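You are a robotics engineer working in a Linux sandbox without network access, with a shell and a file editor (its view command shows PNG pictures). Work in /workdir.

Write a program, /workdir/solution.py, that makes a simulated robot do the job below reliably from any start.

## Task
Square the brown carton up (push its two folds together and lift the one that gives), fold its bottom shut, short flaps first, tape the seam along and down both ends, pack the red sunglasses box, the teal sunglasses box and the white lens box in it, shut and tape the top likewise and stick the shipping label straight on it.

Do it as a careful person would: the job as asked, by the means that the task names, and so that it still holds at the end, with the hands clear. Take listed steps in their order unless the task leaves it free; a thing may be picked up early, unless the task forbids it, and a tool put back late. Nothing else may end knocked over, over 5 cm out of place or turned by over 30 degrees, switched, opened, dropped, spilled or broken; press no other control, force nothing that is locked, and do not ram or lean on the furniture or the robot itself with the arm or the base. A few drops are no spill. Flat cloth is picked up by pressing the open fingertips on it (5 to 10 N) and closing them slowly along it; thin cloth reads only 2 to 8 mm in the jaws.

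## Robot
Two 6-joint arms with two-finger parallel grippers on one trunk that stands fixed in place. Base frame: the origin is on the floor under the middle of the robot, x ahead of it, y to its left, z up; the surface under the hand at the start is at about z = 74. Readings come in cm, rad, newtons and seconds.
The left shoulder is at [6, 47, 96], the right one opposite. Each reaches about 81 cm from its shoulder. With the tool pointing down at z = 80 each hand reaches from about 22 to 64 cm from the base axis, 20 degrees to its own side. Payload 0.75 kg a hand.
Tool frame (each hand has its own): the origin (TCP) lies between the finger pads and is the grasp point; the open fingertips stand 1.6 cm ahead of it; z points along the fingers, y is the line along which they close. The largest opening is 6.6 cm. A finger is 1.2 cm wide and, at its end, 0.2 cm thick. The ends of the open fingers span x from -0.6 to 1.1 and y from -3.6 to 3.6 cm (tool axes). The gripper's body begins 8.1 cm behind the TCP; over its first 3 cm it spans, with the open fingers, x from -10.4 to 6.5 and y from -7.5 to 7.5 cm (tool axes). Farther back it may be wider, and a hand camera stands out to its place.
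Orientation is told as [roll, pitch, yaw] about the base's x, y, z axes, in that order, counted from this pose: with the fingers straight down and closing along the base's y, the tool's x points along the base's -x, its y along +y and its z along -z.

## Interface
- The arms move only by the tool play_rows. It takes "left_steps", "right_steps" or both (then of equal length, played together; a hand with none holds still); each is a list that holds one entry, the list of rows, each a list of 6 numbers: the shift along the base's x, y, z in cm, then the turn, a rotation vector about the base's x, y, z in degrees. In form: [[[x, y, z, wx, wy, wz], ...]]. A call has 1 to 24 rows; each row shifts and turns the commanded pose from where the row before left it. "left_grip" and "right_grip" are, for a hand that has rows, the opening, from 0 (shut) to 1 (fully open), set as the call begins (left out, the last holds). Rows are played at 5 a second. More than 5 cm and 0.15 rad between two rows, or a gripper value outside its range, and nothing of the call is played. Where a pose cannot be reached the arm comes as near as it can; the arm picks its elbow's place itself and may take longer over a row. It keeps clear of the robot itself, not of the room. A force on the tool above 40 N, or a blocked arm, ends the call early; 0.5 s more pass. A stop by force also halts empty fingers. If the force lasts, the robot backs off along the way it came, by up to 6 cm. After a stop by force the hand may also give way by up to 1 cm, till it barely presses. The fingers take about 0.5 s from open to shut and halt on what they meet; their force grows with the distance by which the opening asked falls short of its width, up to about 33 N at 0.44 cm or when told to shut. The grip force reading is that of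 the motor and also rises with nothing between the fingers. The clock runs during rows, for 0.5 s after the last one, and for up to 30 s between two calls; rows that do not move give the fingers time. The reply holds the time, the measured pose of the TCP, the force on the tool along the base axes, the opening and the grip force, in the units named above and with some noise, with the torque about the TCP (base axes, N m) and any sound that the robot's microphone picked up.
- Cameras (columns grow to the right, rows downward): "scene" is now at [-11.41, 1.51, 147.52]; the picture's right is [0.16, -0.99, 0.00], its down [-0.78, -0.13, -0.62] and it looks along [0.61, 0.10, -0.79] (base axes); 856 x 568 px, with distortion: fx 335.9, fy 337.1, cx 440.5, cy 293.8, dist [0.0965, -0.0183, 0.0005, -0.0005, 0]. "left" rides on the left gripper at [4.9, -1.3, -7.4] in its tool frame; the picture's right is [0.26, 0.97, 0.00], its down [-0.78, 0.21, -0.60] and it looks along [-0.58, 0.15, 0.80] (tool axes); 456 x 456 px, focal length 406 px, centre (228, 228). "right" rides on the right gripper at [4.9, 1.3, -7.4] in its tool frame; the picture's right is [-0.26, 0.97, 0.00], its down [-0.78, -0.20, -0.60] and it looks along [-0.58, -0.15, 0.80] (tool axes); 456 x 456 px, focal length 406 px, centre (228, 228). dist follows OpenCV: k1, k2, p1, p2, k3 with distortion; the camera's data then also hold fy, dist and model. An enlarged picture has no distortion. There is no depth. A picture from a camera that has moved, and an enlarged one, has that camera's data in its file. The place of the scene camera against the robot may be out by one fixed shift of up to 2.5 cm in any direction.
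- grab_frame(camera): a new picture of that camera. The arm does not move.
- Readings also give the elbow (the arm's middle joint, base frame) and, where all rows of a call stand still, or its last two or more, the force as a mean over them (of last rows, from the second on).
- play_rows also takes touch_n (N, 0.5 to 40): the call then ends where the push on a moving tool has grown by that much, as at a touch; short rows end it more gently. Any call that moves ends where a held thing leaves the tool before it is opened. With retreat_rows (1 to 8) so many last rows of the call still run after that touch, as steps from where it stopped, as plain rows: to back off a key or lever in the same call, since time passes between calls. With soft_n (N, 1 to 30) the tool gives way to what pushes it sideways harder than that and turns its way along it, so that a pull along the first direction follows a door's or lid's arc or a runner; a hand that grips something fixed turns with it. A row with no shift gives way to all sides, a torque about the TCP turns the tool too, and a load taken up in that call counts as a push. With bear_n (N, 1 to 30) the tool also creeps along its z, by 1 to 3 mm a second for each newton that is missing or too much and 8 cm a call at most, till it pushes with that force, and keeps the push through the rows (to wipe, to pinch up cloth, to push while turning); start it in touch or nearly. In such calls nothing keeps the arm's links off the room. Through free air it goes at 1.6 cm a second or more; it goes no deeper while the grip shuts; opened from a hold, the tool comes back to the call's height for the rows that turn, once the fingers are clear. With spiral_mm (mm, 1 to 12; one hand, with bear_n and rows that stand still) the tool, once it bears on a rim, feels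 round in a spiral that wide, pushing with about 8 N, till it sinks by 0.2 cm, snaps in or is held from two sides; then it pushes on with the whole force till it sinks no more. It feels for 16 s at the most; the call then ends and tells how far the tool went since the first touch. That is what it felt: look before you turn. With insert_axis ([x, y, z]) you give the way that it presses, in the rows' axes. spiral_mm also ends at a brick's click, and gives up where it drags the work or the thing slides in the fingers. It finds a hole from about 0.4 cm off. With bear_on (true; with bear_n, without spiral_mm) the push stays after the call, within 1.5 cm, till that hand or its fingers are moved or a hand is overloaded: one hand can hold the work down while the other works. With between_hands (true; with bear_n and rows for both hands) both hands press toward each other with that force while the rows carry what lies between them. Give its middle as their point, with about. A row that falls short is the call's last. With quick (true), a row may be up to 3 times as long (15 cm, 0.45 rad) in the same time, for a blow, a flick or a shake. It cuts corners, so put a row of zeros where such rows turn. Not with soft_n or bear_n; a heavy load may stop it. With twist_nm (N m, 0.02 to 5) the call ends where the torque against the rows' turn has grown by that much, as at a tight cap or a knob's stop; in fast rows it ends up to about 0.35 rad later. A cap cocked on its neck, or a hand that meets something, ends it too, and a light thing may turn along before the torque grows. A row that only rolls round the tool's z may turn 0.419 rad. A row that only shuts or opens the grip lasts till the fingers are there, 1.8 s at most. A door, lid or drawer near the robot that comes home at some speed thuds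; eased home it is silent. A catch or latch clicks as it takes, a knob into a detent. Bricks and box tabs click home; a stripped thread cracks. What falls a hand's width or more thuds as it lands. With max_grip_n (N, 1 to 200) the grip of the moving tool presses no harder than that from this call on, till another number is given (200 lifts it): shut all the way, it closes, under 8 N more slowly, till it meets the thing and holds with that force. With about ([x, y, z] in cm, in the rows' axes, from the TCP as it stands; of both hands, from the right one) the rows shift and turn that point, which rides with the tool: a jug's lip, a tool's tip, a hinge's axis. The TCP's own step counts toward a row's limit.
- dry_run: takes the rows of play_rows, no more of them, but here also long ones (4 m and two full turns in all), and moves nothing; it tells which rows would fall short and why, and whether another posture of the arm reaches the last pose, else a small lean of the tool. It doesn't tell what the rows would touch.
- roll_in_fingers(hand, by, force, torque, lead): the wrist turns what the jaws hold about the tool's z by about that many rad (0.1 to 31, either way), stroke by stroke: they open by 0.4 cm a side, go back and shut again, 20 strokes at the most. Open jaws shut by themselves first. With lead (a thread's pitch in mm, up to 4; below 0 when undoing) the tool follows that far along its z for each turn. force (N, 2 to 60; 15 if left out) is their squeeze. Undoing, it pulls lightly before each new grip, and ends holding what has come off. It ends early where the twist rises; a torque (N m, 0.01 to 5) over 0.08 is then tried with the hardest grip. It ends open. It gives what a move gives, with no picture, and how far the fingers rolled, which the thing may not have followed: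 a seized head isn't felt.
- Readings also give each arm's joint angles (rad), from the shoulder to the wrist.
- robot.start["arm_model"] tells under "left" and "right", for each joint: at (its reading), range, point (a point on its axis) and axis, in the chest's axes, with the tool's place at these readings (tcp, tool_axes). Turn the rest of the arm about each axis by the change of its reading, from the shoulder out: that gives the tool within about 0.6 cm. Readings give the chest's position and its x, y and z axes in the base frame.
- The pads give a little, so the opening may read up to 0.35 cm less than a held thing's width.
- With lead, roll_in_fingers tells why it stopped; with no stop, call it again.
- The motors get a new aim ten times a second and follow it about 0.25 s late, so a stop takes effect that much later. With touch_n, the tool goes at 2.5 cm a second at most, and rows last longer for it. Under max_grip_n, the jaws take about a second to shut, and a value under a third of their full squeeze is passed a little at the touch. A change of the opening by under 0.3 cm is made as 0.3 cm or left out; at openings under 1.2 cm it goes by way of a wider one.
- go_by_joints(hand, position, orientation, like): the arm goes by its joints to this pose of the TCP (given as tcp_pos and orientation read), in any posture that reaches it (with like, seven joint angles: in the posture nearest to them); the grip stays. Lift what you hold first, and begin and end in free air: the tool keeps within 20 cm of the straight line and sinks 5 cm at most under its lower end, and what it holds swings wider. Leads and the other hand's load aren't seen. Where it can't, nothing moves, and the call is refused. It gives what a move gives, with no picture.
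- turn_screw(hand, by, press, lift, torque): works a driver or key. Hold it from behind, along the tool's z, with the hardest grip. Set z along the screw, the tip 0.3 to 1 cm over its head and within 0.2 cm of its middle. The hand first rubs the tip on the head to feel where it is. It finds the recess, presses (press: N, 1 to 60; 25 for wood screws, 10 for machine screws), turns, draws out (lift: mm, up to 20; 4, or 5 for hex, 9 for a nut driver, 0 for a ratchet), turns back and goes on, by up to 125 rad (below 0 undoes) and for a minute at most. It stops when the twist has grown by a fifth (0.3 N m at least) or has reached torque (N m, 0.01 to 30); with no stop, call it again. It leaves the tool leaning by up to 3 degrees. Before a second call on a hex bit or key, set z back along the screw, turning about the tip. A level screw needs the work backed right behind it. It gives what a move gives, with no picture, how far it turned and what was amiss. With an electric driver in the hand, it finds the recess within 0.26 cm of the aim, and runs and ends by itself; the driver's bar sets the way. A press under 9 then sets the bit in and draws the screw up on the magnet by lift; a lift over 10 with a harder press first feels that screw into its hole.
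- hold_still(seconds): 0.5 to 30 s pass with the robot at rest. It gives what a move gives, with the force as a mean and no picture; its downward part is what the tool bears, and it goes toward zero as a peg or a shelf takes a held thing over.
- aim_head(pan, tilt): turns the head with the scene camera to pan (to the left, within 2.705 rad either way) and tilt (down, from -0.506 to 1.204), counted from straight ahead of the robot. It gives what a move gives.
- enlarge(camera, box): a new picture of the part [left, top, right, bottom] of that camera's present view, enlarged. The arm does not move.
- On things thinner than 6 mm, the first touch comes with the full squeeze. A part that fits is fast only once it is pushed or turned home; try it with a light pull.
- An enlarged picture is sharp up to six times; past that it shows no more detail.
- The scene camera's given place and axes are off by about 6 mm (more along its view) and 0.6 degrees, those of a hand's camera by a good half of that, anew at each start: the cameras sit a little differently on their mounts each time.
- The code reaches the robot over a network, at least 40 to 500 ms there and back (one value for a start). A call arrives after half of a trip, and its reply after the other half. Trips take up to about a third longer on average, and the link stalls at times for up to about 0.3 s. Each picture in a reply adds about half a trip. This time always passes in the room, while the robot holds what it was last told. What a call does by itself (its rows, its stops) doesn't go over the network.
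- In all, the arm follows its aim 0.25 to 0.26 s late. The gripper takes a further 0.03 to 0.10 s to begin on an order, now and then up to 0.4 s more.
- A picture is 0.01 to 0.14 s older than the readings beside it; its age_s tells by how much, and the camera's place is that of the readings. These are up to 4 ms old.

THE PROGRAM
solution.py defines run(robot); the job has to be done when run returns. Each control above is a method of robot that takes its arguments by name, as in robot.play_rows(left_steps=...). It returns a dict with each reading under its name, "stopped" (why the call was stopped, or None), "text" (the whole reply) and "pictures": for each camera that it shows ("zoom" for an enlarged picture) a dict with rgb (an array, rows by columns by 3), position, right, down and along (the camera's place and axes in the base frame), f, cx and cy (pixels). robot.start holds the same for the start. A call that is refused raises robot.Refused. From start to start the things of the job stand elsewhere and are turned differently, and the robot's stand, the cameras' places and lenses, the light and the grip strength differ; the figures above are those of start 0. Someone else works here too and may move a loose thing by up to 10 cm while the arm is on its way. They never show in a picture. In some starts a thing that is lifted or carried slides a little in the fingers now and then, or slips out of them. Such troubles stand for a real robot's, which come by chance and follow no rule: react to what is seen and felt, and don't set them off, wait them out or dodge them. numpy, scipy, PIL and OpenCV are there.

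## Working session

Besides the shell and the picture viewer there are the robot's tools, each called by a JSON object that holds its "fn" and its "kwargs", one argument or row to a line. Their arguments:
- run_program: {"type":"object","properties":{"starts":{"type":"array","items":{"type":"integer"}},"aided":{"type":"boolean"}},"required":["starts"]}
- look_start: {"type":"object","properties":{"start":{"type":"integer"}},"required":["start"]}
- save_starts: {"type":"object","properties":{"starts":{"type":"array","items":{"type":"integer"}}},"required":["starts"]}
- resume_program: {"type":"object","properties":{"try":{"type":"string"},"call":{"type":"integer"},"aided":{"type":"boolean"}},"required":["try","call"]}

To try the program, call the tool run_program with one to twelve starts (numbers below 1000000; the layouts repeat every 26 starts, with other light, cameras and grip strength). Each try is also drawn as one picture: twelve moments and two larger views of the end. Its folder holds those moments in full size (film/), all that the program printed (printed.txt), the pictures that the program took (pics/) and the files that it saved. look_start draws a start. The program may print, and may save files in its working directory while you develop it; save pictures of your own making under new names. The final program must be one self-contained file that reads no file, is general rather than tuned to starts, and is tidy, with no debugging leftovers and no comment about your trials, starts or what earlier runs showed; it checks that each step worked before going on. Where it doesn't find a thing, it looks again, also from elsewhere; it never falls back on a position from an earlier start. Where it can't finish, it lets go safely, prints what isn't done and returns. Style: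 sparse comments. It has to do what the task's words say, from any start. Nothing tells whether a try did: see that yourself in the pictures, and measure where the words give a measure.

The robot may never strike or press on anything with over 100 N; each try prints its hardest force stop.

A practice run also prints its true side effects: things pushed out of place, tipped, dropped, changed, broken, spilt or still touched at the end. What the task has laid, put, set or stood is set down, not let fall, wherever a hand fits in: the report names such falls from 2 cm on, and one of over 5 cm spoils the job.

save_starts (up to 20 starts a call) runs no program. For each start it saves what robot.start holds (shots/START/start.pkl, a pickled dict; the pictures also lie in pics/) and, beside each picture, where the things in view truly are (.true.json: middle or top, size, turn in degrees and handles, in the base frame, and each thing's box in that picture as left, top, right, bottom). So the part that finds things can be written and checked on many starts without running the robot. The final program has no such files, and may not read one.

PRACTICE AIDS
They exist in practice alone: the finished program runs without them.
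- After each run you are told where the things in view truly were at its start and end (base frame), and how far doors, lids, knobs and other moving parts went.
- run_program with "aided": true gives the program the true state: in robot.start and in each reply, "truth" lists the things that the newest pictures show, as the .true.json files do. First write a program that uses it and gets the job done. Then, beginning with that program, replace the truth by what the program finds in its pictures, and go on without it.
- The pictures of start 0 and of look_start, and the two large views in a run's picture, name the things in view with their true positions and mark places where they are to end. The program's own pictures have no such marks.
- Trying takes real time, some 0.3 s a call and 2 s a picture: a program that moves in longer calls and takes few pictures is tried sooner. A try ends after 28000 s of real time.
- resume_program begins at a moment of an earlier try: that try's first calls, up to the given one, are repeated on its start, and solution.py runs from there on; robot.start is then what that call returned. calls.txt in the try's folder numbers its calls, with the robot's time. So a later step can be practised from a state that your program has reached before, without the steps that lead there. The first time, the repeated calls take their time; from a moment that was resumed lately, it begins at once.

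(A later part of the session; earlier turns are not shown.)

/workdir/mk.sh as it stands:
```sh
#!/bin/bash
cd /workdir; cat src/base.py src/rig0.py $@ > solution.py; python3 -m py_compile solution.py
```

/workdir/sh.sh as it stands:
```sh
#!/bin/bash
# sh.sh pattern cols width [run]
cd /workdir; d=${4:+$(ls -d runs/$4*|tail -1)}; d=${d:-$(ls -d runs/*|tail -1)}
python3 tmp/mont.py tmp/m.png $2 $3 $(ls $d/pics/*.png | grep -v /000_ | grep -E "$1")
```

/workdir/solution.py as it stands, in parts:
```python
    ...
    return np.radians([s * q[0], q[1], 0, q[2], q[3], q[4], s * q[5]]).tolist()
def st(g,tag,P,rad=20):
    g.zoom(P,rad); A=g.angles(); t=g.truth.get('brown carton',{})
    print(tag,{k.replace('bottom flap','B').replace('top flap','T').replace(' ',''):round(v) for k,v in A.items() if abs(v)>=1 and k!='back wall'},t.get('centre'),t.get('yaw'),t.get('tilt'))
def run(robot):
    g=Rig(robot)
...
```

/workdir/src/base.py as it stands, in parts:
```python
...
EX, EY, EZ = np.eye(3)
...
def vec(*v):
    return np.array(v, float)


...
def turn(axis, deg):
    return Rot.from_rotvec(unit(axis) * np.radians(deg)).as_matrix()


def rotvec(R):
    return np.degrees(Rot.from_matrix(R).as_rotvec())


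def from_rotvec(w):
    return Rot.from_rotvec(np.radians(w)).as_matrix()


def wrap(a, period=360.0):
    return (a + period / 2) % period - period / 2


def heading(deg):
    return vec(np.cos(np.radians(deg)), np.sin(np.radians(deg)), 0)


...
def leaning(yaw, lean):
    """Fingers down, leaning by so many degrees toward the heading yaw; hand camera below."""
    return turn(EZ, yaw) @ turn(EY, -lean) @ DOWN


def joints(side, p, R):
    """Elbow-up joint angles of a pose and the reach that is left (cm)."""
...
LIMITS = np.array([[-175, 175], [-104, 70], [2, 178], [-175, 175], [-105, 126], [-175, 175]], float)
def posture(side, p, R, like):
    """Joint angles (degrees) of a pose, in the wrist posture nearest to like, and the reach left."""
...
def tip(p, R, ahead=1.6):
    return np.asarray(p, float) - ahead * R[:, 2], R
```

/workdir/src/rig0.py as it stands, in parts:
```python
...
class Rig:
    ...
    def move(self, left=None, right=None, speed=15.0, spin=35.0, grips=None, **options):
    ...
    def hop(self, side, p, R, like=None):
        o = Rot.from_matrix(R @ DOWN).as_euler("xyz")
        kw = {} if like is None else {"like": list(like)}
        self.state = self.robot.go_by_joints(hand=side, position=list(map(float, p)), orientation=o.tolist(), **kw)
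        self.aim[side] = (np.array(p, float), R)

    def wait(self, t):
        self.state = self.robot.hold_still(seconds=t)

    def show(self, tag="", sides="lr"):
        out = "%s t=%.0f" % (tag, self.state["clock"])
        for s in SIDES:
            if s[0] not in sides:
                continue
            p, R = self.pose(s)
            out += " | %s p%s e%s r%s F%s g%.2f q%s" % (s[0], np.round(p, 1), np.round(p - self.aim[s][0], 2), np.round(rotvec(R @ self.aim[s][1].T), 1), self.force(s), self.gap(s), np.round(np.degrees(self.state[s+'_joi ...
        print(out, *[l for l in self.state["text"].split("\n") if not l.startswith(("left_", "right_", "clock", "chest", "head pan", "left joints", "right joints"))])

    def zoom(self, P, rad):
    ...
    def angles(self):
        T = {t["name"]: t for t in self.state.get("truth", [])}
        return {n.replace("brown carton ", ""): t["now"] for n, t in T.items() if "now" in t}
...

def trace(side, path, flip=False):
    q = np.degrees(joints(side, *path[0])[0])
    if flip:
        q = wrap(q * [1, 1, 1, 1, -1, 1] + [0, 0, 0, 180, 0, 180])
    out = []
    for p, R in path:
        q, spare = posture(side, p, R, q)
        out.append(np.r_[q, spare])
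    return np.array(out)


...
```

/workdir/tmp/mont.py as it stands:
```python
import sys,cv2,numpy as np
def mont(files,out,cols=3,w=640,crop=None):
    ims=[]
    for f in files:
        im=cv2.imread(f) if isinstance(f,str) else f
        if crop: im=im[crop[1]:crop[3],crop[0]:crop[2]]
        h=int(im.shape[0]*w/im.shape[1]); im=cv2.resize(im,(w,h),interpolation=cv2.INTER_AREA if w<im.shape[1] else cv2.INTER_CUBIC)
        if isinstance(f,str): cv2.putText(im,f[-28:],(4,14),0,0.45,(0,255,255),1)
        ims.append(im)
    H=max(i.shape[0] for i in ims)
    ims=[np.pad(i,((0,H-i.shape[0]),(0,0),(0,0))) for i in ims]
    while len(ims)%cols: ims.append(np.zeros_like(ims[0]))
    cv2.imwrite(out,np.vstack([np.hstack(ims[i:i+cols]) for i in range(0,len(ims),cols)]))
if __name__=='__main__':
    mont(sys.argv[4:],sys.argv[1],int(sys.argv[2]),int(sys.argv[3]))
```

{"fn": "run_program", "kwargs": {
  "starts": [5],
  "aided": true
}}

```text
start 5: the program ran to its end; ended at 38 s after 23 calls; force stops 0; side effects: none; picture: runs/013_start5/film.png
truly, at the start (base frame, cm): brown carton middle [49.9, -6.0, 74.2], turned -90.0 degrees; red sunglasses box middle [38.6, 12.4, 76.1], turned -156.0 degrees; brown carton inside top [45.4, -6.0, 82.8], turned -90.0 degrees; teal sunglasses box middle [40.8, 28.2, 76.1], turned 39.0 degrees; white lens box middle [66.0, 11.1, 76.0], turned -141.0 degrees; shipping label middle [65.9, 24.0, 81.5], turned -90.0 degrees; brown carton left bottom flap middle [40.9, -2.5, 74.9], turned to 0.0 degrees (shut 90.0, open 0.0); brown carton front bottom flap middle [40.5, -6.0, 74.2], turned to 0.0 degrees (shut 90.0, open 0.0); brown carton left wall middle [49.9, -2.5, 74.9], turned to 2.0 degrees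 (shut 90.0, open 0.0); brown carton back bottom flap middle [40.5, -23.0, 75.2], turned to 0.0 degrees (shut 90.0, open 0.0); brown carton right bottom flap middle [40.9, -26.5, 74.5], turned to -0.0 degrees (shut 90.0, open 0.0); label feeder middle [68.5, 24.0, 77.7], turned -90.0 degrees; brown carton back wall middle [49.9, -23.0, 75.2], turned to 178.0 degrees (shut 90.0, open 0.0); brown carton left top flap middle [58.9, -2.5, 74.9], turned to 0.0 degrees (shut 90.0, open 0.0); brown carton front top flap middle [59.3, -6.0, 74.2], turned to 0.0 degrees (shut 90.0, open 0.0); brown carton back top flap middle [59.3, -23.0, 75.2], turned to 0.0 degrees (shut 90.0, open 0.0)
truly, at the end (base frame, cm): brown carton middle [52.6, -2.7, 74.2], turned -90.0 degrees; red sunglasses box middle [38.6, 12.4, 76.1], turned -156.0 degrees; brown carton inside top [48.2, -2.7, 82.9], turned -90.0 degrees; teal sunglasses box middle [40.8, 28.2, 76.1], turned 39.0 degrees; white lens box middle [67.2, 13.0, 76.0], turned -130.0 degrees; shipping label middle [65.9, 24.0, 81.5], turned -90.0 degrees; brown carton left wall middle [52.6, 0.8, 74.9], turned to 2.0 degrees (shut 90.0, open 0.0); brown carton left top flap middle [61.6, 0.8, 74.8], turned to 0.3 degrees (shut 90.0, open 0.0); label feeder middle [68.5, 24.0, 77.7], turned -90.0 degrees; brown carton left bottom flap middle [43.6, 0.8, 74.8], turned to 0.4 degrees (shut 90.0, open 0.0); brown carton front top flap middle [62.0, -2.7, 74.2], turned to -0.0 degrees (shut 90.0, open 0.0); brown carton front bottom flap middle [43.3, -2.7, 74.2], turned to -0.0 degrees (shut 90.0, open 0.0); brown carton back bottom flap middle [43.2, -19.7, 75.1], turned to 0.4 degrees (shut 90.0, open 0.0); brown carton back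 wall middle [52.6, -19.7, 75.2], turned to 178.0 degrees (shut 90.0, open 0.0); brown carton right bottom flap middle [43.6, -23.2, 74.5], turned to -0.0 degrees (shut 90.0, open 0.0); brown carton back top flap middle [62.0, -19.7, 75.1], turned to 0.4 degrees (shut 90.0, open 0.0)
truly, parts that move: brown carton left bottom flap turns from 90 (shut) to 0 (open) degrees: 0 at the start, 0 to 0.4 on the way, 0.4 at the end; brown carton front bottom flap turns from 90 (shut) to 0 (open) degrees: 0 at the start, 0 to 0 on the way, -0 at the end; brown carton left wall turns from 90 (shut) to 0 (open) degrees: 2 at the start, 2 to 2 on the way, 2 at the end; brown carton back bottom flap turns from 90 (shut) to 0 (open) degrees: 0 at the start, 0 to 0.4 on the way, 0.4 at the end; brown carton right bottom flap turns from 90 (shut) to 0 (open) degrees: -0 at the start, -0 to -0 on the way, -0 at the end; brown carton back wall turns from 90 (shut) to 0 (open) degrees: 178 at the start, 178 to 178 on the way, 178 at the end; brown carton left top flap turns from 90 (shut) to 0 (open) degrees: 0 at the start, 0 to 0.3 on the way, 0.3 at the end; brown carton front top flap turns from 90 (shut) to 0 (open) degrees: 0 at the start, 0 to 0 on the way, -0 at the end
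over t=6 | l p[49.5  8.3 89. ] e[-0.44  0.07 -0.45] r[ 2.3  0.5 -0.2] F[-4.9  3.5 -0.3] g0.00 q[ 15.  70. 122.] | r p[ 49.7 -38.7  90.4] e[-0.23 -0.11  0.52] r[0.6 2.  0.2] F[-2.6 -0.1  0.8] g0.00 q[ 22.  69. -97.]
push t=10 | l p[49.8  7.2 75.7] e[-0.08  0.42 -0.02] r[1.9 0.3 0.4] F[-4.3  5.7  2.1] g0.00 q[ 18.  54. 119.] | r p[ 49.6 -35.3  76.3] e[-0.31 -0.58  0.64] r[0.6 1.8 0.2] F[-2.3 -3.1  1. ] g0.00 q[  28.   49. -103.]
40 {'leftwall': 2} [50.5, -4.2, 76.7] -91.0 12
lean t=16 | l p[50.5  8.6 75.2] e[ 0.57  1.47 -0.32] r[3.  0.4 0.1] F[-2.7 15.9 12.7] g0.00 q[40. 45. 96.]
90 {'leftwall': 2} [51.5, -3.6, 77.9] -89.0 18
 t=18 | l p[51.   9.  75.2] e[ 1.06  1.83 -0.28] r[2.4 0.2 1.2] F[ 0.5 -0.2  1.5] g0.00 q[41. 45. 96.] | r p[ 51.9 -32.3  88.9] e[0. 0. 0.] r[0. 0. 0.] F[1.1 0.2 0.4] g0.00 q[  56.   65. -113.] stops so far: 1 stopped in row 10 (right hand): the arm was blocked (hand on something outside); the commanded pose is now the measured one
rest {'leftwall': 2} [52.6, -2.7, 74.2] -90.0 0
{'name': 'brown carton back bottom flap', 'centre': [43.2, -19.7, 75.1], 'handles': [[39.8, -23.6, 75.1]], 'moves': 'turns', 'axis': [0.0, -1.0, 0.0], 'pivot': [47.6, -19.7, 75.2], 'now': 0.4, 'shut_open': [90.0, 0.0]}
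pre t=29 | r p[ 35.3 -20.4  86.9] e[0. 0. 0.] r[0. 0. 0.] F[-1.3 -3.1  0.7] g6.59 q[-84.  27. 175.] right hand out of reach, approached as far as the arm can: row 11 (row 11: joint 6 at its end (1 is at the shoulder); short by 1.5 cm and 0.122 rad) stops so far: 2
in t=30 | r p[ 35.4 -20.3  86.8] e[0. 0. 0.] r[0. 0. 0.] F[-1.2 -2.4  0.7] g6.59 q[-83.  27. 175.] right hand out of reach, approached as far as the arm can: row 1 (row 1: joint 6 at its end (1 is at the shoulder); short by 1.0 cm and 0.052 rad) stops so far: 2
in {'leftwall': 2} [52.6, -2.7, 74.2] -90.0 0
pinch t=32 | r p[ 35.5 -20.1  86.9] e[0. 0. 0.] r[0. 0. 0.] F[-1.2 -2.1  1. ] g4.18 q[-83.  28. 175.] right hand out of reach, approached as far as the arm can: row 1 (row 1: joint 6 at its end (1 is at the shoulder); short by 0.4 cm and 0.017 rad) stops so far: 2
pinch {'leftwall': 2} [52.6, -2.7, 74.2] -90.0 0
lift {'leftwall': 2} [52.6, -2.7, 74.2] -90.0 0
hang t=37 | r p[ 45.3 -14.7 101.7] e[ 0.26  0.27 -0.32] r[-1.  -0.2  0.2] F[-5.6 -3.6 -1.9] g0.00 q[ -1.  97. 129.] stops so far: 2
hang {'leftwall': 2} [52.6, -2.7, 74.2] -90.0 0
```

```bash
cd /workdir; ./sh.sh 'zoom' 4 470
```

```text
(no output)
```

View /workdir/tmp/m.png

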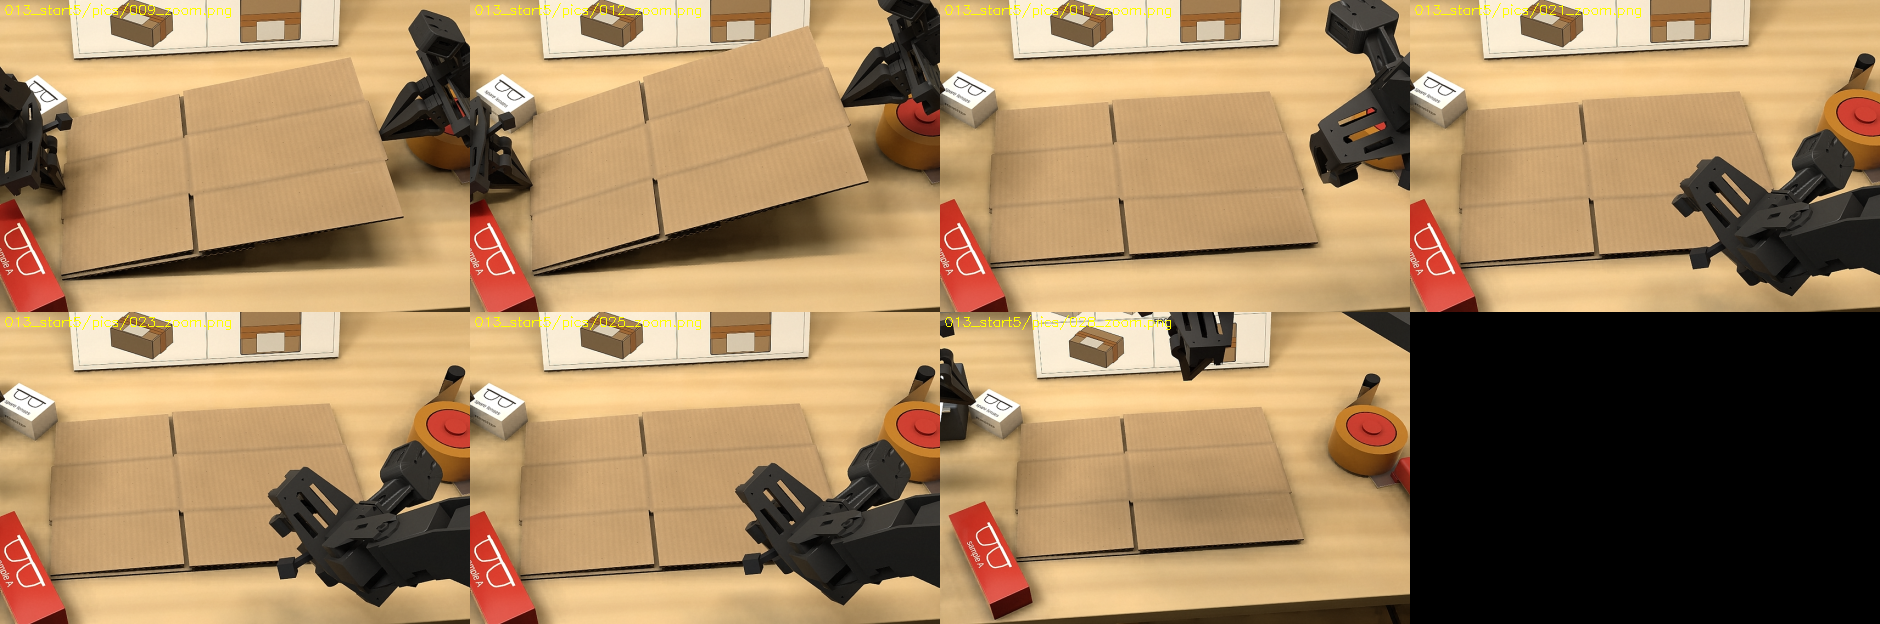

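```bash
cd /workdir
python3 - <<'E'
s=open('/workdir/src/rig0.py').read()
s=s[:s.index('def trace(')]
s=s.replace('''    def wait(self, t):''','''    def q(self, side):
        q = np.degrees(np.delete(self.state[side + "_joint angles"], 2))
        return q * [-1, 1, 1, 1, 1, -1] if side == "left" else q

    def enter(self, side, path, grip=None, **kw):
        """Go through free air to the first pose of the path, in a posture that can follow all of it."""
        direct, _ = margin(side, [self.aim[side]] + path, self.q(side))
        options = [(margin(side, path, q)[0], list(q)) for q in postures(side, *path[0])]
        best, q = max(options)
        if direct >= min(best, 15) - 3:
            return self.move(**{side: path[0]}, grips=None if grip is None else {side: grip}, **kw)
        print("   hop", side, "direct %.0f" % direct, "options", [round(o[0]) for o in options])
        s = -1 if side == "left" else 1
        self.hop(side, *path[0], like=np.radians([s * q[0], q[1], 0, q[2], q[3], q[4], s * q[5]]).tolist())
        if grip is not None:
            self.move(**{side: path[0]}, grips={side: grip})

    def wait(self, t):''')
s+='''def st(g,tag,P,rad=20):
    g.zoom(P,rad); A=g.angles(); t=g.truth.get('brown carton',{})
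    print(tag,{k.replace('bottom flap','B').replace('top flap','T').replace(' ',''):round(v) for k,v in A.items() if abs(v)>=1 and k not in('back wall','right wall')},t.get('centre'),t.get('yaw'),t.get('tilt'))
'''
s=s.replace('"left joints", "right joints"','"left joints", "right joints", "stops so far"')
open('/workdir/src/rig0.py','w').write(s)
E
cat >> src/base.py <<'E'


def postures(side, p, R):
    q = np.degrees(joints(side, p, R)[0])
    return [q, wrap(q * [1, 1, 1, 1, -1, 1] + [0, 0, 0, 180, 0, 180])]


def between(path, cm=3.0, deg=4.0):
    yield path[0]
    for (p, R), (q, S) in zip(path, path[1:]):
        w = rotvec(S @ R.T)
        n = int(max(np.linalg.norm(q - p) / cm, np.linalg.norm(w) / deg)) + 1
        for t in np.arange(1, n + 1) / n:
            yield p + t * (q - p), from_rotvec(t * w) @ R


def margin(side, path, q):
    """Least room (degrees) that the joints keep along a path begun in the posture q, and the last posture."""
    least = 90.0
    for p, R in between(path):
        q, spare = posture(side, p, R, q)
        least = min(least, (q - LIMITS[:, 0]).min(), (LIMITS[:, 1] - q).min(), 12 * spare)
    return least, q


def room(side, path):
    return max(margin(side, path, q)[0] for q in postures(side, *path[0]))


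def roomiest(side, paths):
    return max(paths, key=lambda path: min(room(side, path), 30))
E
cat > exp/e8.py <<'E'
def run(robot):
    g=Rig(robot)
    C=vec(49.9,-6,74); yaw=-90; a=heading(yaw); b=heading(yaw+90)
    Lf=C-12.2*a; H=C+12*a+.4*EZ
    RL=leaning(yaw,20)@turn(EZ,180); RR=leaning(yaw+180,20)
    g.enter('right',[tip(H+20*a+14*EZ,RR)],0); g.enter('left',[tip(Lf-1.5*a+14*EZ,RL)],0)
    g.move(left=tip(Lf-1.5*a+.1*EZ,RL),right=tip(H+19*a-.4*EZ,RR),speed=8)
    g.move(left=tip(Lf+1.0*a+.1*EZ,RL),right=tip(H+15.2*a-.4*EZ,RR),speed=3); g.show('push')
    def arc(t,r=None): return tip(H+(r or np.interp(t,[0,30],[15.2,16]))*(np.cos(np.radians(t))*a+np.sin(np.radians(t))*EZ),leaning(yaw+180,np.interp(t,[10,40],[20,50])))
    g.move(right=[arc(t) for t in (5,10,20,30,40)],speed=5); st(g,'40',C+8*a+6*EZ); g.show()
    g.move(left=tip(Lf+.1*EZ,leaning(yaw,35)@turn(EZ,180))); g.show('lean','l')
    g.move(right=[arc(t) for t in (50,60,70,80,90)],speed=5); st(g,'90',C+8*a+6*EZ); g.show()
    g.move(right=[arc(t,16.3) for t in (80,70,60,50,40,30,20,15)],speed=8); st(g,'15',C+8*a+6*EZ)
    g.move(right=(g.aim['right'][0]+4*a+4*EZ,None),left=(g.aim['left'][0]-1.5*a,None)); 
    g.move(right=(vec(35,-30,95),leaning(20,20)),left=(g.aim['left'][0]-2*a+18*EZ,None),grips={'right':1}); st(g,'rest',C+8*a+6*EZ)
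    t=g.truth['brown carton back bottom flap']; F=vec(*t['centre']); print(t)
    P=F-6*a-1.8*b
    def plan(k):
        R=leaning(0,55)@turn(EZ,k)
        return [(P-6*b+10*EZ,R),(P-5*b+.5*EZ,R),(P+.5*EZ,R),(P+3.5*EZ+1*b,R),(P+14*EZ+3*b,R),(vec(45,-15,102),leaning(0,0)@turn(EZ,k))]
    W=roomiest('right',[plan(90),plan(-90)])
    g.enter('right',W); g.show('pre','r')
    g.move(right=W[1:3],speed=6); g.show('in','r'); st(g,'in',C+8*a+6*EZ)
    g.move(right=W[3],speed=3,grips={'right':0},max_grip_n=15); g.show('pinch','r'); st(g,'pinch',C+8*a+6*EZ)
    g.move(right=W[4],speed=8); st(g,'lift',C+8*a+6*EZ)
    g.move(right=W[5],speed=8); g.show('hang','r'); st(g,'hang',vec(42,-12,88))
E
./mk.sh exp/e8.py
```

```text
(no output)
```

{"fn": "run_program", "kwargs": {
  "starts": [5],
  "aided": true
}}

```text
start 5: the program ran to its end; ended at 44 s after 24 calls; force stops 1, the hardest at 56 N; side effects: none; picture: runs/014_start5/film.png
truly, at the start (base frame, cm): brown carton middle [49.9, -6.0, 74.2], turned -90.0 degrees; red sunglasses box middle [38.6, 12.4, 76.1], turned -156.0 degrees; brown carton inside top [45.4, -6.0, 82.8], turned -90.0 degrees; teal sunglasses box middle [40.8, 28.2, 76.1], turned 39.0 degrees; white lens box middle [66.0, 11.1, 76.0], turned -141.0 degrees; shipping label middle [65.9, 24.0, 81.5], turned -90.0 degrees; brown carton left bottom flap middle [40.9, -2.5, 74.9], turned to 0.0 degrees (shut 90.0, open 0.0); brown carton front bottom flap middle [40.5, -6.0, 74.2], turned to 0.0 degrees (shut 90.0, open 0.0); brown carton left wall middle [49.9, -2.5, 74.9], turned to 2.0 degrees (shut 90.0, open 0.0); brown carton back bottom flap middle [40.5, -23.0, 75.2], turned to 0.0 degrees (shut 90.0,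 open 0.0); brown carton right bottom flap middle [40.9, -26.5, 74.5], turned to -0.0 degrees (shut 90.0, open 0.0); label feeder middle [68.5, 24.0, 77.7], turned -90.0 degrees; brown carton back wall middle [49.9, -23.0, 75.2], turned to 178.0 degrees (shut 90.0, open 0.0); brown carton left top flap middle [58.9, -2.5, 74.9], turned to 0.0 degrees (shut 90.0, open 0.0); brown carton front top flap middle [59.3, -6.0, 74.2], turned to 0.0 degrees (shut 90.0, open 0.0); brown carton back top flap middle [59.3, -23.0, 75.2], turned to 0.0 degrees (shut 90.0, open 0.0)
truly, at the end (base frame, cm): brown carton middle [52.6, -3.3, 74.2], turned -90.0 degrees; red sunglasses box middle [38.6, 12.4, 76.1], turned -156.0 degrees; brown carton inside top [48.1, -3.3, 82.9], turned -90.0 degrees; teal sunglasses box middle [40.8, 28.2, 76.1], turned 39.0 degrees; white lens box middle [66.7, 13.0, 76.0], turned -137.0 degrees; shipping label middle [65.9, 24.0, 81.5], turned -90.0 degrees; brown carton left wall middle [52.5, 0.2, 74.9], turned to 2.0 degrees (shut 90.0, open 0.0); brown carton left bottom flap middle [43.5, 0.2, 74.8], turned to 0.4 degrees (shut 90.0, open 0.0); brown carton left top flap middle [61.5, 0.3, 74.8], turned to 0.3 degrees (shut 90.0, open 0.0); label feeder middle [68.5, 24.0, 77.7], turned -90.0 degrees; brown carton front bottom flap middle [43.2, -3.3, 74.2], turned to -0.0 degrees (shut 90.0, open 0.0); brown carton front top flap middle [62.0, -3.2, 74.2], turned to 0.0 degrees (shut 90.0, open 0.0); brown carton back bottom flap middle [43.3, -20.3, 75.1], turned to 0.4 degrees (shut 90.0, open 0.0); brown carton back wall middle [52.7, -20.3, 75.2], turned to 178.0 degrees (shut 90.0, open 0.0); brown carton right bottom flap middle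 [43.7, -23.8, 74.5], turned to -0.1 degrees (shut 90.0, open 0.0); brown carton back top flap middle [62.1, -20.2, 75.1], turned to 0.4 degrees (shut 90.0, open 0.0)
truly, parts that move: brown carton left bottom flap turns from 90 (shut) to 0 (open) degrees: 0 at the start, 0 to 0.4 on the way, 0.4 at the end; brown carton front bottom flap turns from 90 (shut) to 0 (open) degrees: 0 at the start, 0 to 0 on the way, -0 at the end; brown carton left wall turns from 90 (shut) to 0 (open) degrees: 2 at the start, 2 to 2 on the way, 2 at the end; brown carton back bottom flap turns from 90 (shut) to 0 (open) degrees: 0 at the start, 0 to 0.4 on the way, 0.4 at the end; brown carton right bottom flap turns from 90 (shut) to 0 (open) degrees: -0 at the start, -0.1 to -0 on the way, -0.1 at the end; brown carton back wall turns from 90 (shut) to 0 (open) degrees: 178 at the start, 178 to 178 on the way, 178 at the end; brown carton left top flap turns from 90 (shut) to 0 (open) degrees: 0 at the start, 0 to 0.3 on the way, 0.3 at the end; brown carton front top flap turns from 90 (shut) to 0 (open) degrees: 0 at the start, 0 to 0 on the way, 0 at the end
push t=12 | l p[50.4  7.1 75.3] e[ 0.51  1.38 -0.34] r[2.5 0.3 0.7] F[-6.6 13.5  5. ] g0.00 q[ 17.  56. 120.] | r p[ 49.5 -35.5  76.1] e[-0.39 -1.77  0.61] r[ 0.3  2.1 -0.6] F[ -4.6 -11.5   4.4] g0.00 q[  28.   48. -102.]
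40 {'leftwall': 2} [50.9, -5.0, 76.8] -91.0 13
 t=16 | l p[50.9  7.6 75.3] e[ 0.99  1.9  -0.34] r[2.8 0.2 1.1] F[-5.9 16.9 11.7] g0.00 q[ 17.  56. 120.] | r p[ 50.3 -34.4  85. ] e[ 0.42 -2.97 -0.71] r[-1.4  1.9 -1.5] F[  3.6 -22.9   3.4] g0.00 q[  55.   67. -122.]
lean t=18 | l p[50.7  8.3 75. ] e[ 0.8   1.17 -0.43] r[ 2.3 -0.2  1.1] F[3.5 7.5 7.3] g0.00 q[41. 44. 96.]
90 {'leftwall': 2} [51.5, -4.1, 78.0] -89.0 19
 t=21 | l p[50.9  8.7 75. ] e[ 0.98  1.62 -0.39] r[ 2.2 -0.1  1.2] F[ 0.4 -0.4 -0.2] g0.00 q[41. 44. 95.] | r p[ 52.  -32.7  89.3] e[0. 0. 0.] r[0. 0. 0.] F[ 1.1 -0.1  0.6] g0.00 q[  56.   66. -113.] stopped in row 10 (right hand): the arm was blocked (hand on something outside); the commanded pose is now the measured one
15 {'leftwall': 2} [52.6, -2.5, 78.2] -89.0 20
rest {'leftwall': 2} [52.6, -3.3, 74.2] -90.0 0
{'name': 'brown carton back bottom flap', 'centre': [43.3, -20.3, 75.1], 'handles': [[39.9, -24.3, 75.1]], 'moves': 'turns', 'axis': [0.01, -1.0, 0.0], 'pivot': [47.6, -20.3, 75.2], 'now': 0.4, 'shut_open': [90.0, 0.0]}
pre t=32 | r p[ 35.4 -14.9  85.4] e[-0.13 -0.57  0.31] r[-0.9  0.1  0.2] F[-1.2 -2.3  0.8] g6.55 q[-83.  50.  44.]
in t=34 | r p[ 36.  -14.7  78. ] e[0. 0. 0.] r[0. 0. 0.] F[-12.5 -15.6  25.1] g6.34 q[-95.  50.  58.] stopped in row 9 (right hand): the force on the tool passed its limit at 56 N (the readings are from after the stop); the commanded pose is now the measured one
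in {'leftwall': 2} [52.6, -3.3, 74.2] -90.0 0
pinch t=38 | r p[ 42.5 -14.4  78.9] e[-0.02 -0.05  0.32] r[ 0.5  0.1 -0.3] F[-1.4 -2.9  1.9] g1.30 q[-96.  45.  52.]
pinch {'leftwall': 2} [52.6, -3.3, 74.2] -90.0 0
lift {'leftwall': 2} [52.6, -3.3, 74.2] -90.0 0
hang t=43 | r p[ 45.1 -14.8 101.9] e[ 0.12  0.23 -0.06] r[-0.3  0.1 -1.4] F[-5.1 -4.3 -2.9] g0.00 q[ -0.  97. -49.]
hang {'leftwall': 2} [52.6, -3.3, 74.2] -90.0 0
```

```bash
cd /workdir; ./sh.sh 'zoom' 4 470
```

```text
(no output)
```

View /workdir/tmp/m.png

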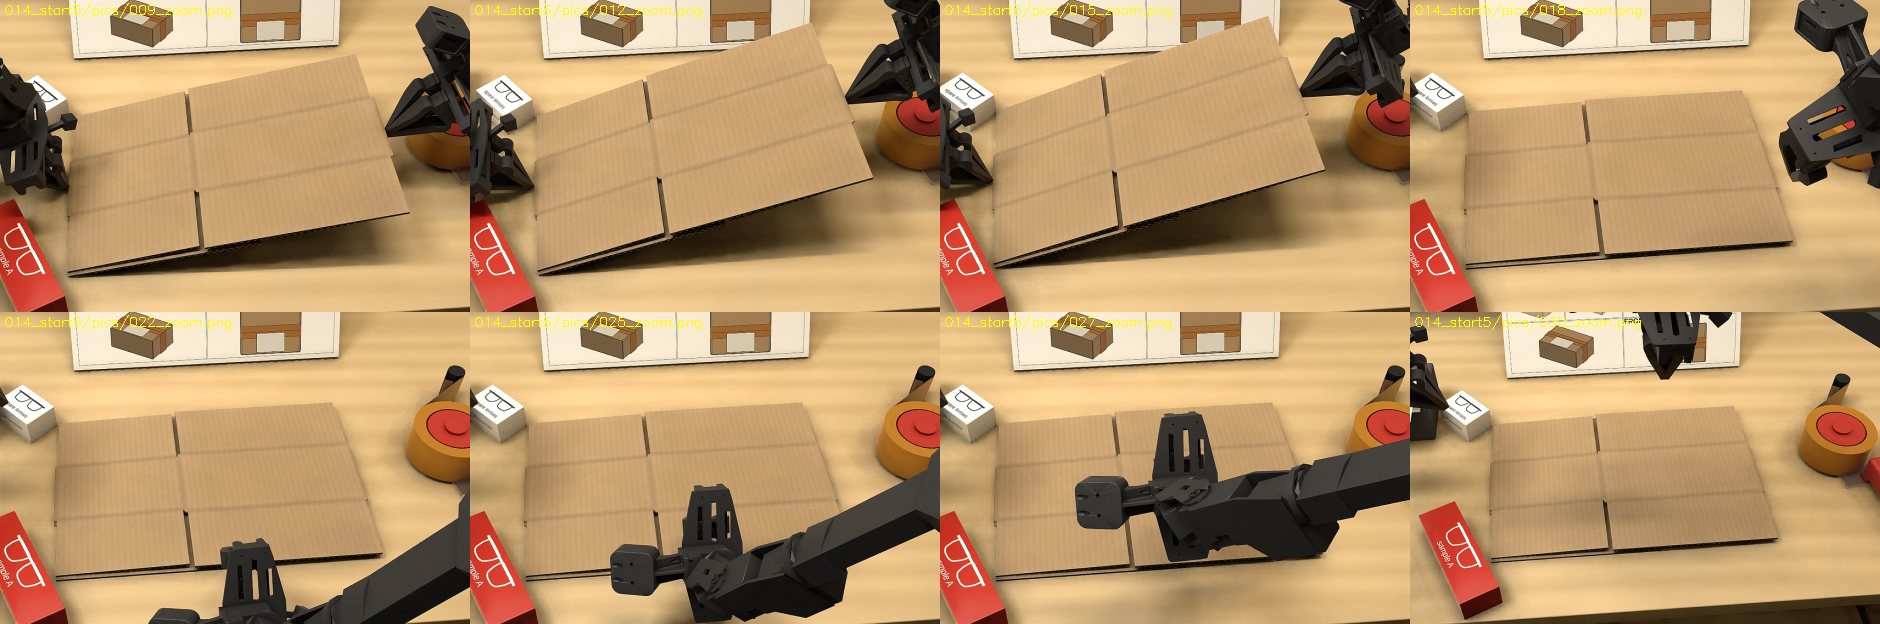

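```bash
cd /workdir; ls; ls runs; cat mk.sh; cat src/base.py
```

```text
__pycache__
exp
mk.sh
pics
runs
sh.sh
shots
solution.py
src
start0
tmp
002_start1
003_start3
004_start3
005_start3
006_start3
007_start3
008_start3
009_start3
010_start3
011_start3
012_start3
013_start5
014_start5
#!/bin/bash
cd /workdir; cat src/base.py src/rig0.py $@ > solution.py; python3 -m py_compile solution.py
import numpy as np
import cv2
from scipy.optimize import least_squares
from scipy.spatial.transform import Rotation as Rot

TABLE = 74.0
EX, EY, EZ = np.eye(3)
DOWN = np.diag([-1.0, 1.0, -1.0])
SHOULDER = {"left": np.array([6.0, 47.0, 96.0]), "right": np.array([6.0, -47.0, 96.0])}


def vec(*v):
    return np.array(v, float)


def unit(v):
    v = np.asarray(v, float)
    return v / (np.linalg.norm(v) + 1e-12)


def turn(axis, deg):
    return Rot.from_rotvec(unit(axis) * np.radians(deg)).as_matrix()


def rotvec(R):
    return np.degrees(Rot.from_matrix(R).as_rotvec())


def from_rotvec(w):
    return Rot.from_rotvec(np.radians(w)).as_matrix()


def wrap(a, period=360.0):
    return (a + period / 2) % period - period / 2


def heading(deg):
    return vec(np.cos(np.radians(deg)), np.sin(np.radians(deg)), 0)


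def azimuth(v):
    return float(np.degrees(np.arctan2(v[1], v[0])))


def tool(z, y):
    """Tool axes with the fingers along z, closing as nearly as possible along y."""
    z = unit(z)
    y = unit(np.asarray(y, float) - z * np.dot(y, z))
    return np.column_stack([np.cross(y, z), y, z])


def leaning(yaw, lean):
    """Fingers down, leaning by so many degrees toward the heading yaw; hand camera below."""
    return turn(EZ, yaw) @ turn(EY, -lean) @ DOWN


def joints(side, p, R):
    """Elbow-up joint angles of a pose and the reach that is left (cm)."""
    w = p - 20.0 * R[:, 2] - SHOULDER[side]
    az = np.arctan2(w[1], w[0])
    r, d = np.hypot(w[0], w[1]), np.linalg.norm(w)
    a, b = 30.594, 30.0
    bend = np.arccos(np.clip((d * d - a * a - b * b) / (2 * a * b), -1, 1))
    upper = np.arctan2(r, w[2]) - np.arctan2(b * np.sin(bend), a + b * np.cos(bend))
    fore = turn(EZ, np.degrees(az)) @ turn(EY, np.degrees(upper + bend) - 90)
    M = fore.T @ R @ np.array([[0, 0, -1.0], [0, 1, 0], [1, 0, 0]])
    pitch = np.arccos(np.clip(M[0, 0], -1, 1))
    roll, twist = np.arctan2(M[1, 0], -M[2, 0]), np.arctan2(M[0, 1], M[0, 2])
    return np.array([az, upper - 0.1974, bend + 0.1974, roll, pitch, twist]), a + b - d


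def project(pic, P):
    d = np.asarray(P, float) - pic["position"]
    z = np.maximum(d @ pic["along"], 1e-3)
    x, y = d @ pic["right"] / z, d @ pic["down"] / z
    if "dist" in pic:
        k1, k2, p1, p2, k3 = pic["dist"]
        q = np.minimum(x * x + y * y, 4.0)
        k = 1 + q * (k1 + q * (k2 + q * k3))
        x, y = x * k + 2 * p1 * x * y + p2 * (q + 2 * x * x), y * k + p1 * (q + 2 * y * y) + 2 * p2 * x * y
    return np.stack([pic["cx"] + pic["f"] * x, pic["cy"] + pic.get("fy", pic["f"]) * y], -1)


def sample(pic, P, image=None):
    uv = (project(pic, P) - 0.5).astype(np.float32)
    return cv2.remap(pic["rgb"] if image is None else image, uv[..., 0], uv[..., 1], cv2.INTER_LINEAR)


def grid(origin, a, b, span_a, span_b, step):
    s, t = np.arange(*span_a, step), np.arange(*span_b, step)
    return origin + s[None, :, None] * a + t[:, None, None] * b


LIMITS = np.array([[-175, 175], [-104, 70], [2, 178], [-175, 175], [-105, 126], [-175, 175]], float)


def posture(side, p, R, like):
    """Joint angles (degrees) of a pose, in the wrist posture nearest to like, and the reach left."""
    q, spare = joints(side, p, R)
    q = np.degrees(q)
    both = [q, q * [1, 1, 1, 1, -1, 1] + [0, 0, 0, 180, 0, 180]]
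    for c in both:
        c[[3, 5]] = like[[3, 5]] + wrap(c[[3, 5]] - like[[3, 5]])
    return min(both, key=lambda c: np.abs(c - like)[3:].sum()), spare


def tip(p, R, ahead=1.6):
    return np.asarray(p, float) - ahead * R[:, 2], R


def postures(side, p, R):
    q = np.degrees(joints(side, p, R)[0])
    return [q, wrap(q * [1, 1, 1, 1, -1, 1] + [0, 0, 0, 180, 0, 180])]


def between(path, cm=3.0, deg=4.0):
    yield path[0]
    for (p, R), (q, S) in zip(path, path[1:]):
        w = rotvec(S @ R.T)
        n = int(max(np.linalg.norm(q - p) / cm, np.linalg.norm(w) / deg)) + 1
        for t in np.arange(1, n + 1) / n:
            yield p + t * (q - p), from_rotvec(t * w) @ R


def margin(side, path, q):
    """Least room (degrees) that the joints keep along a path begun in the posture q, and the last posture."""
    least = 90.0
    for p, R in between(path):
        q, spare = posture(side, p, R, q)
        least = min(least, (q - LIMITS[:, 0]).min(), (LIMITS[:, 1] - q).min(), 12 * spare)
    return least, q


def room(side, path):
    return max(margin(side, path, q)[0] for q in postures(side, *path[0]))


def roomiest(side, paths):
    return max(paths, key=lambda path: min(room(side, path), 30))
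```

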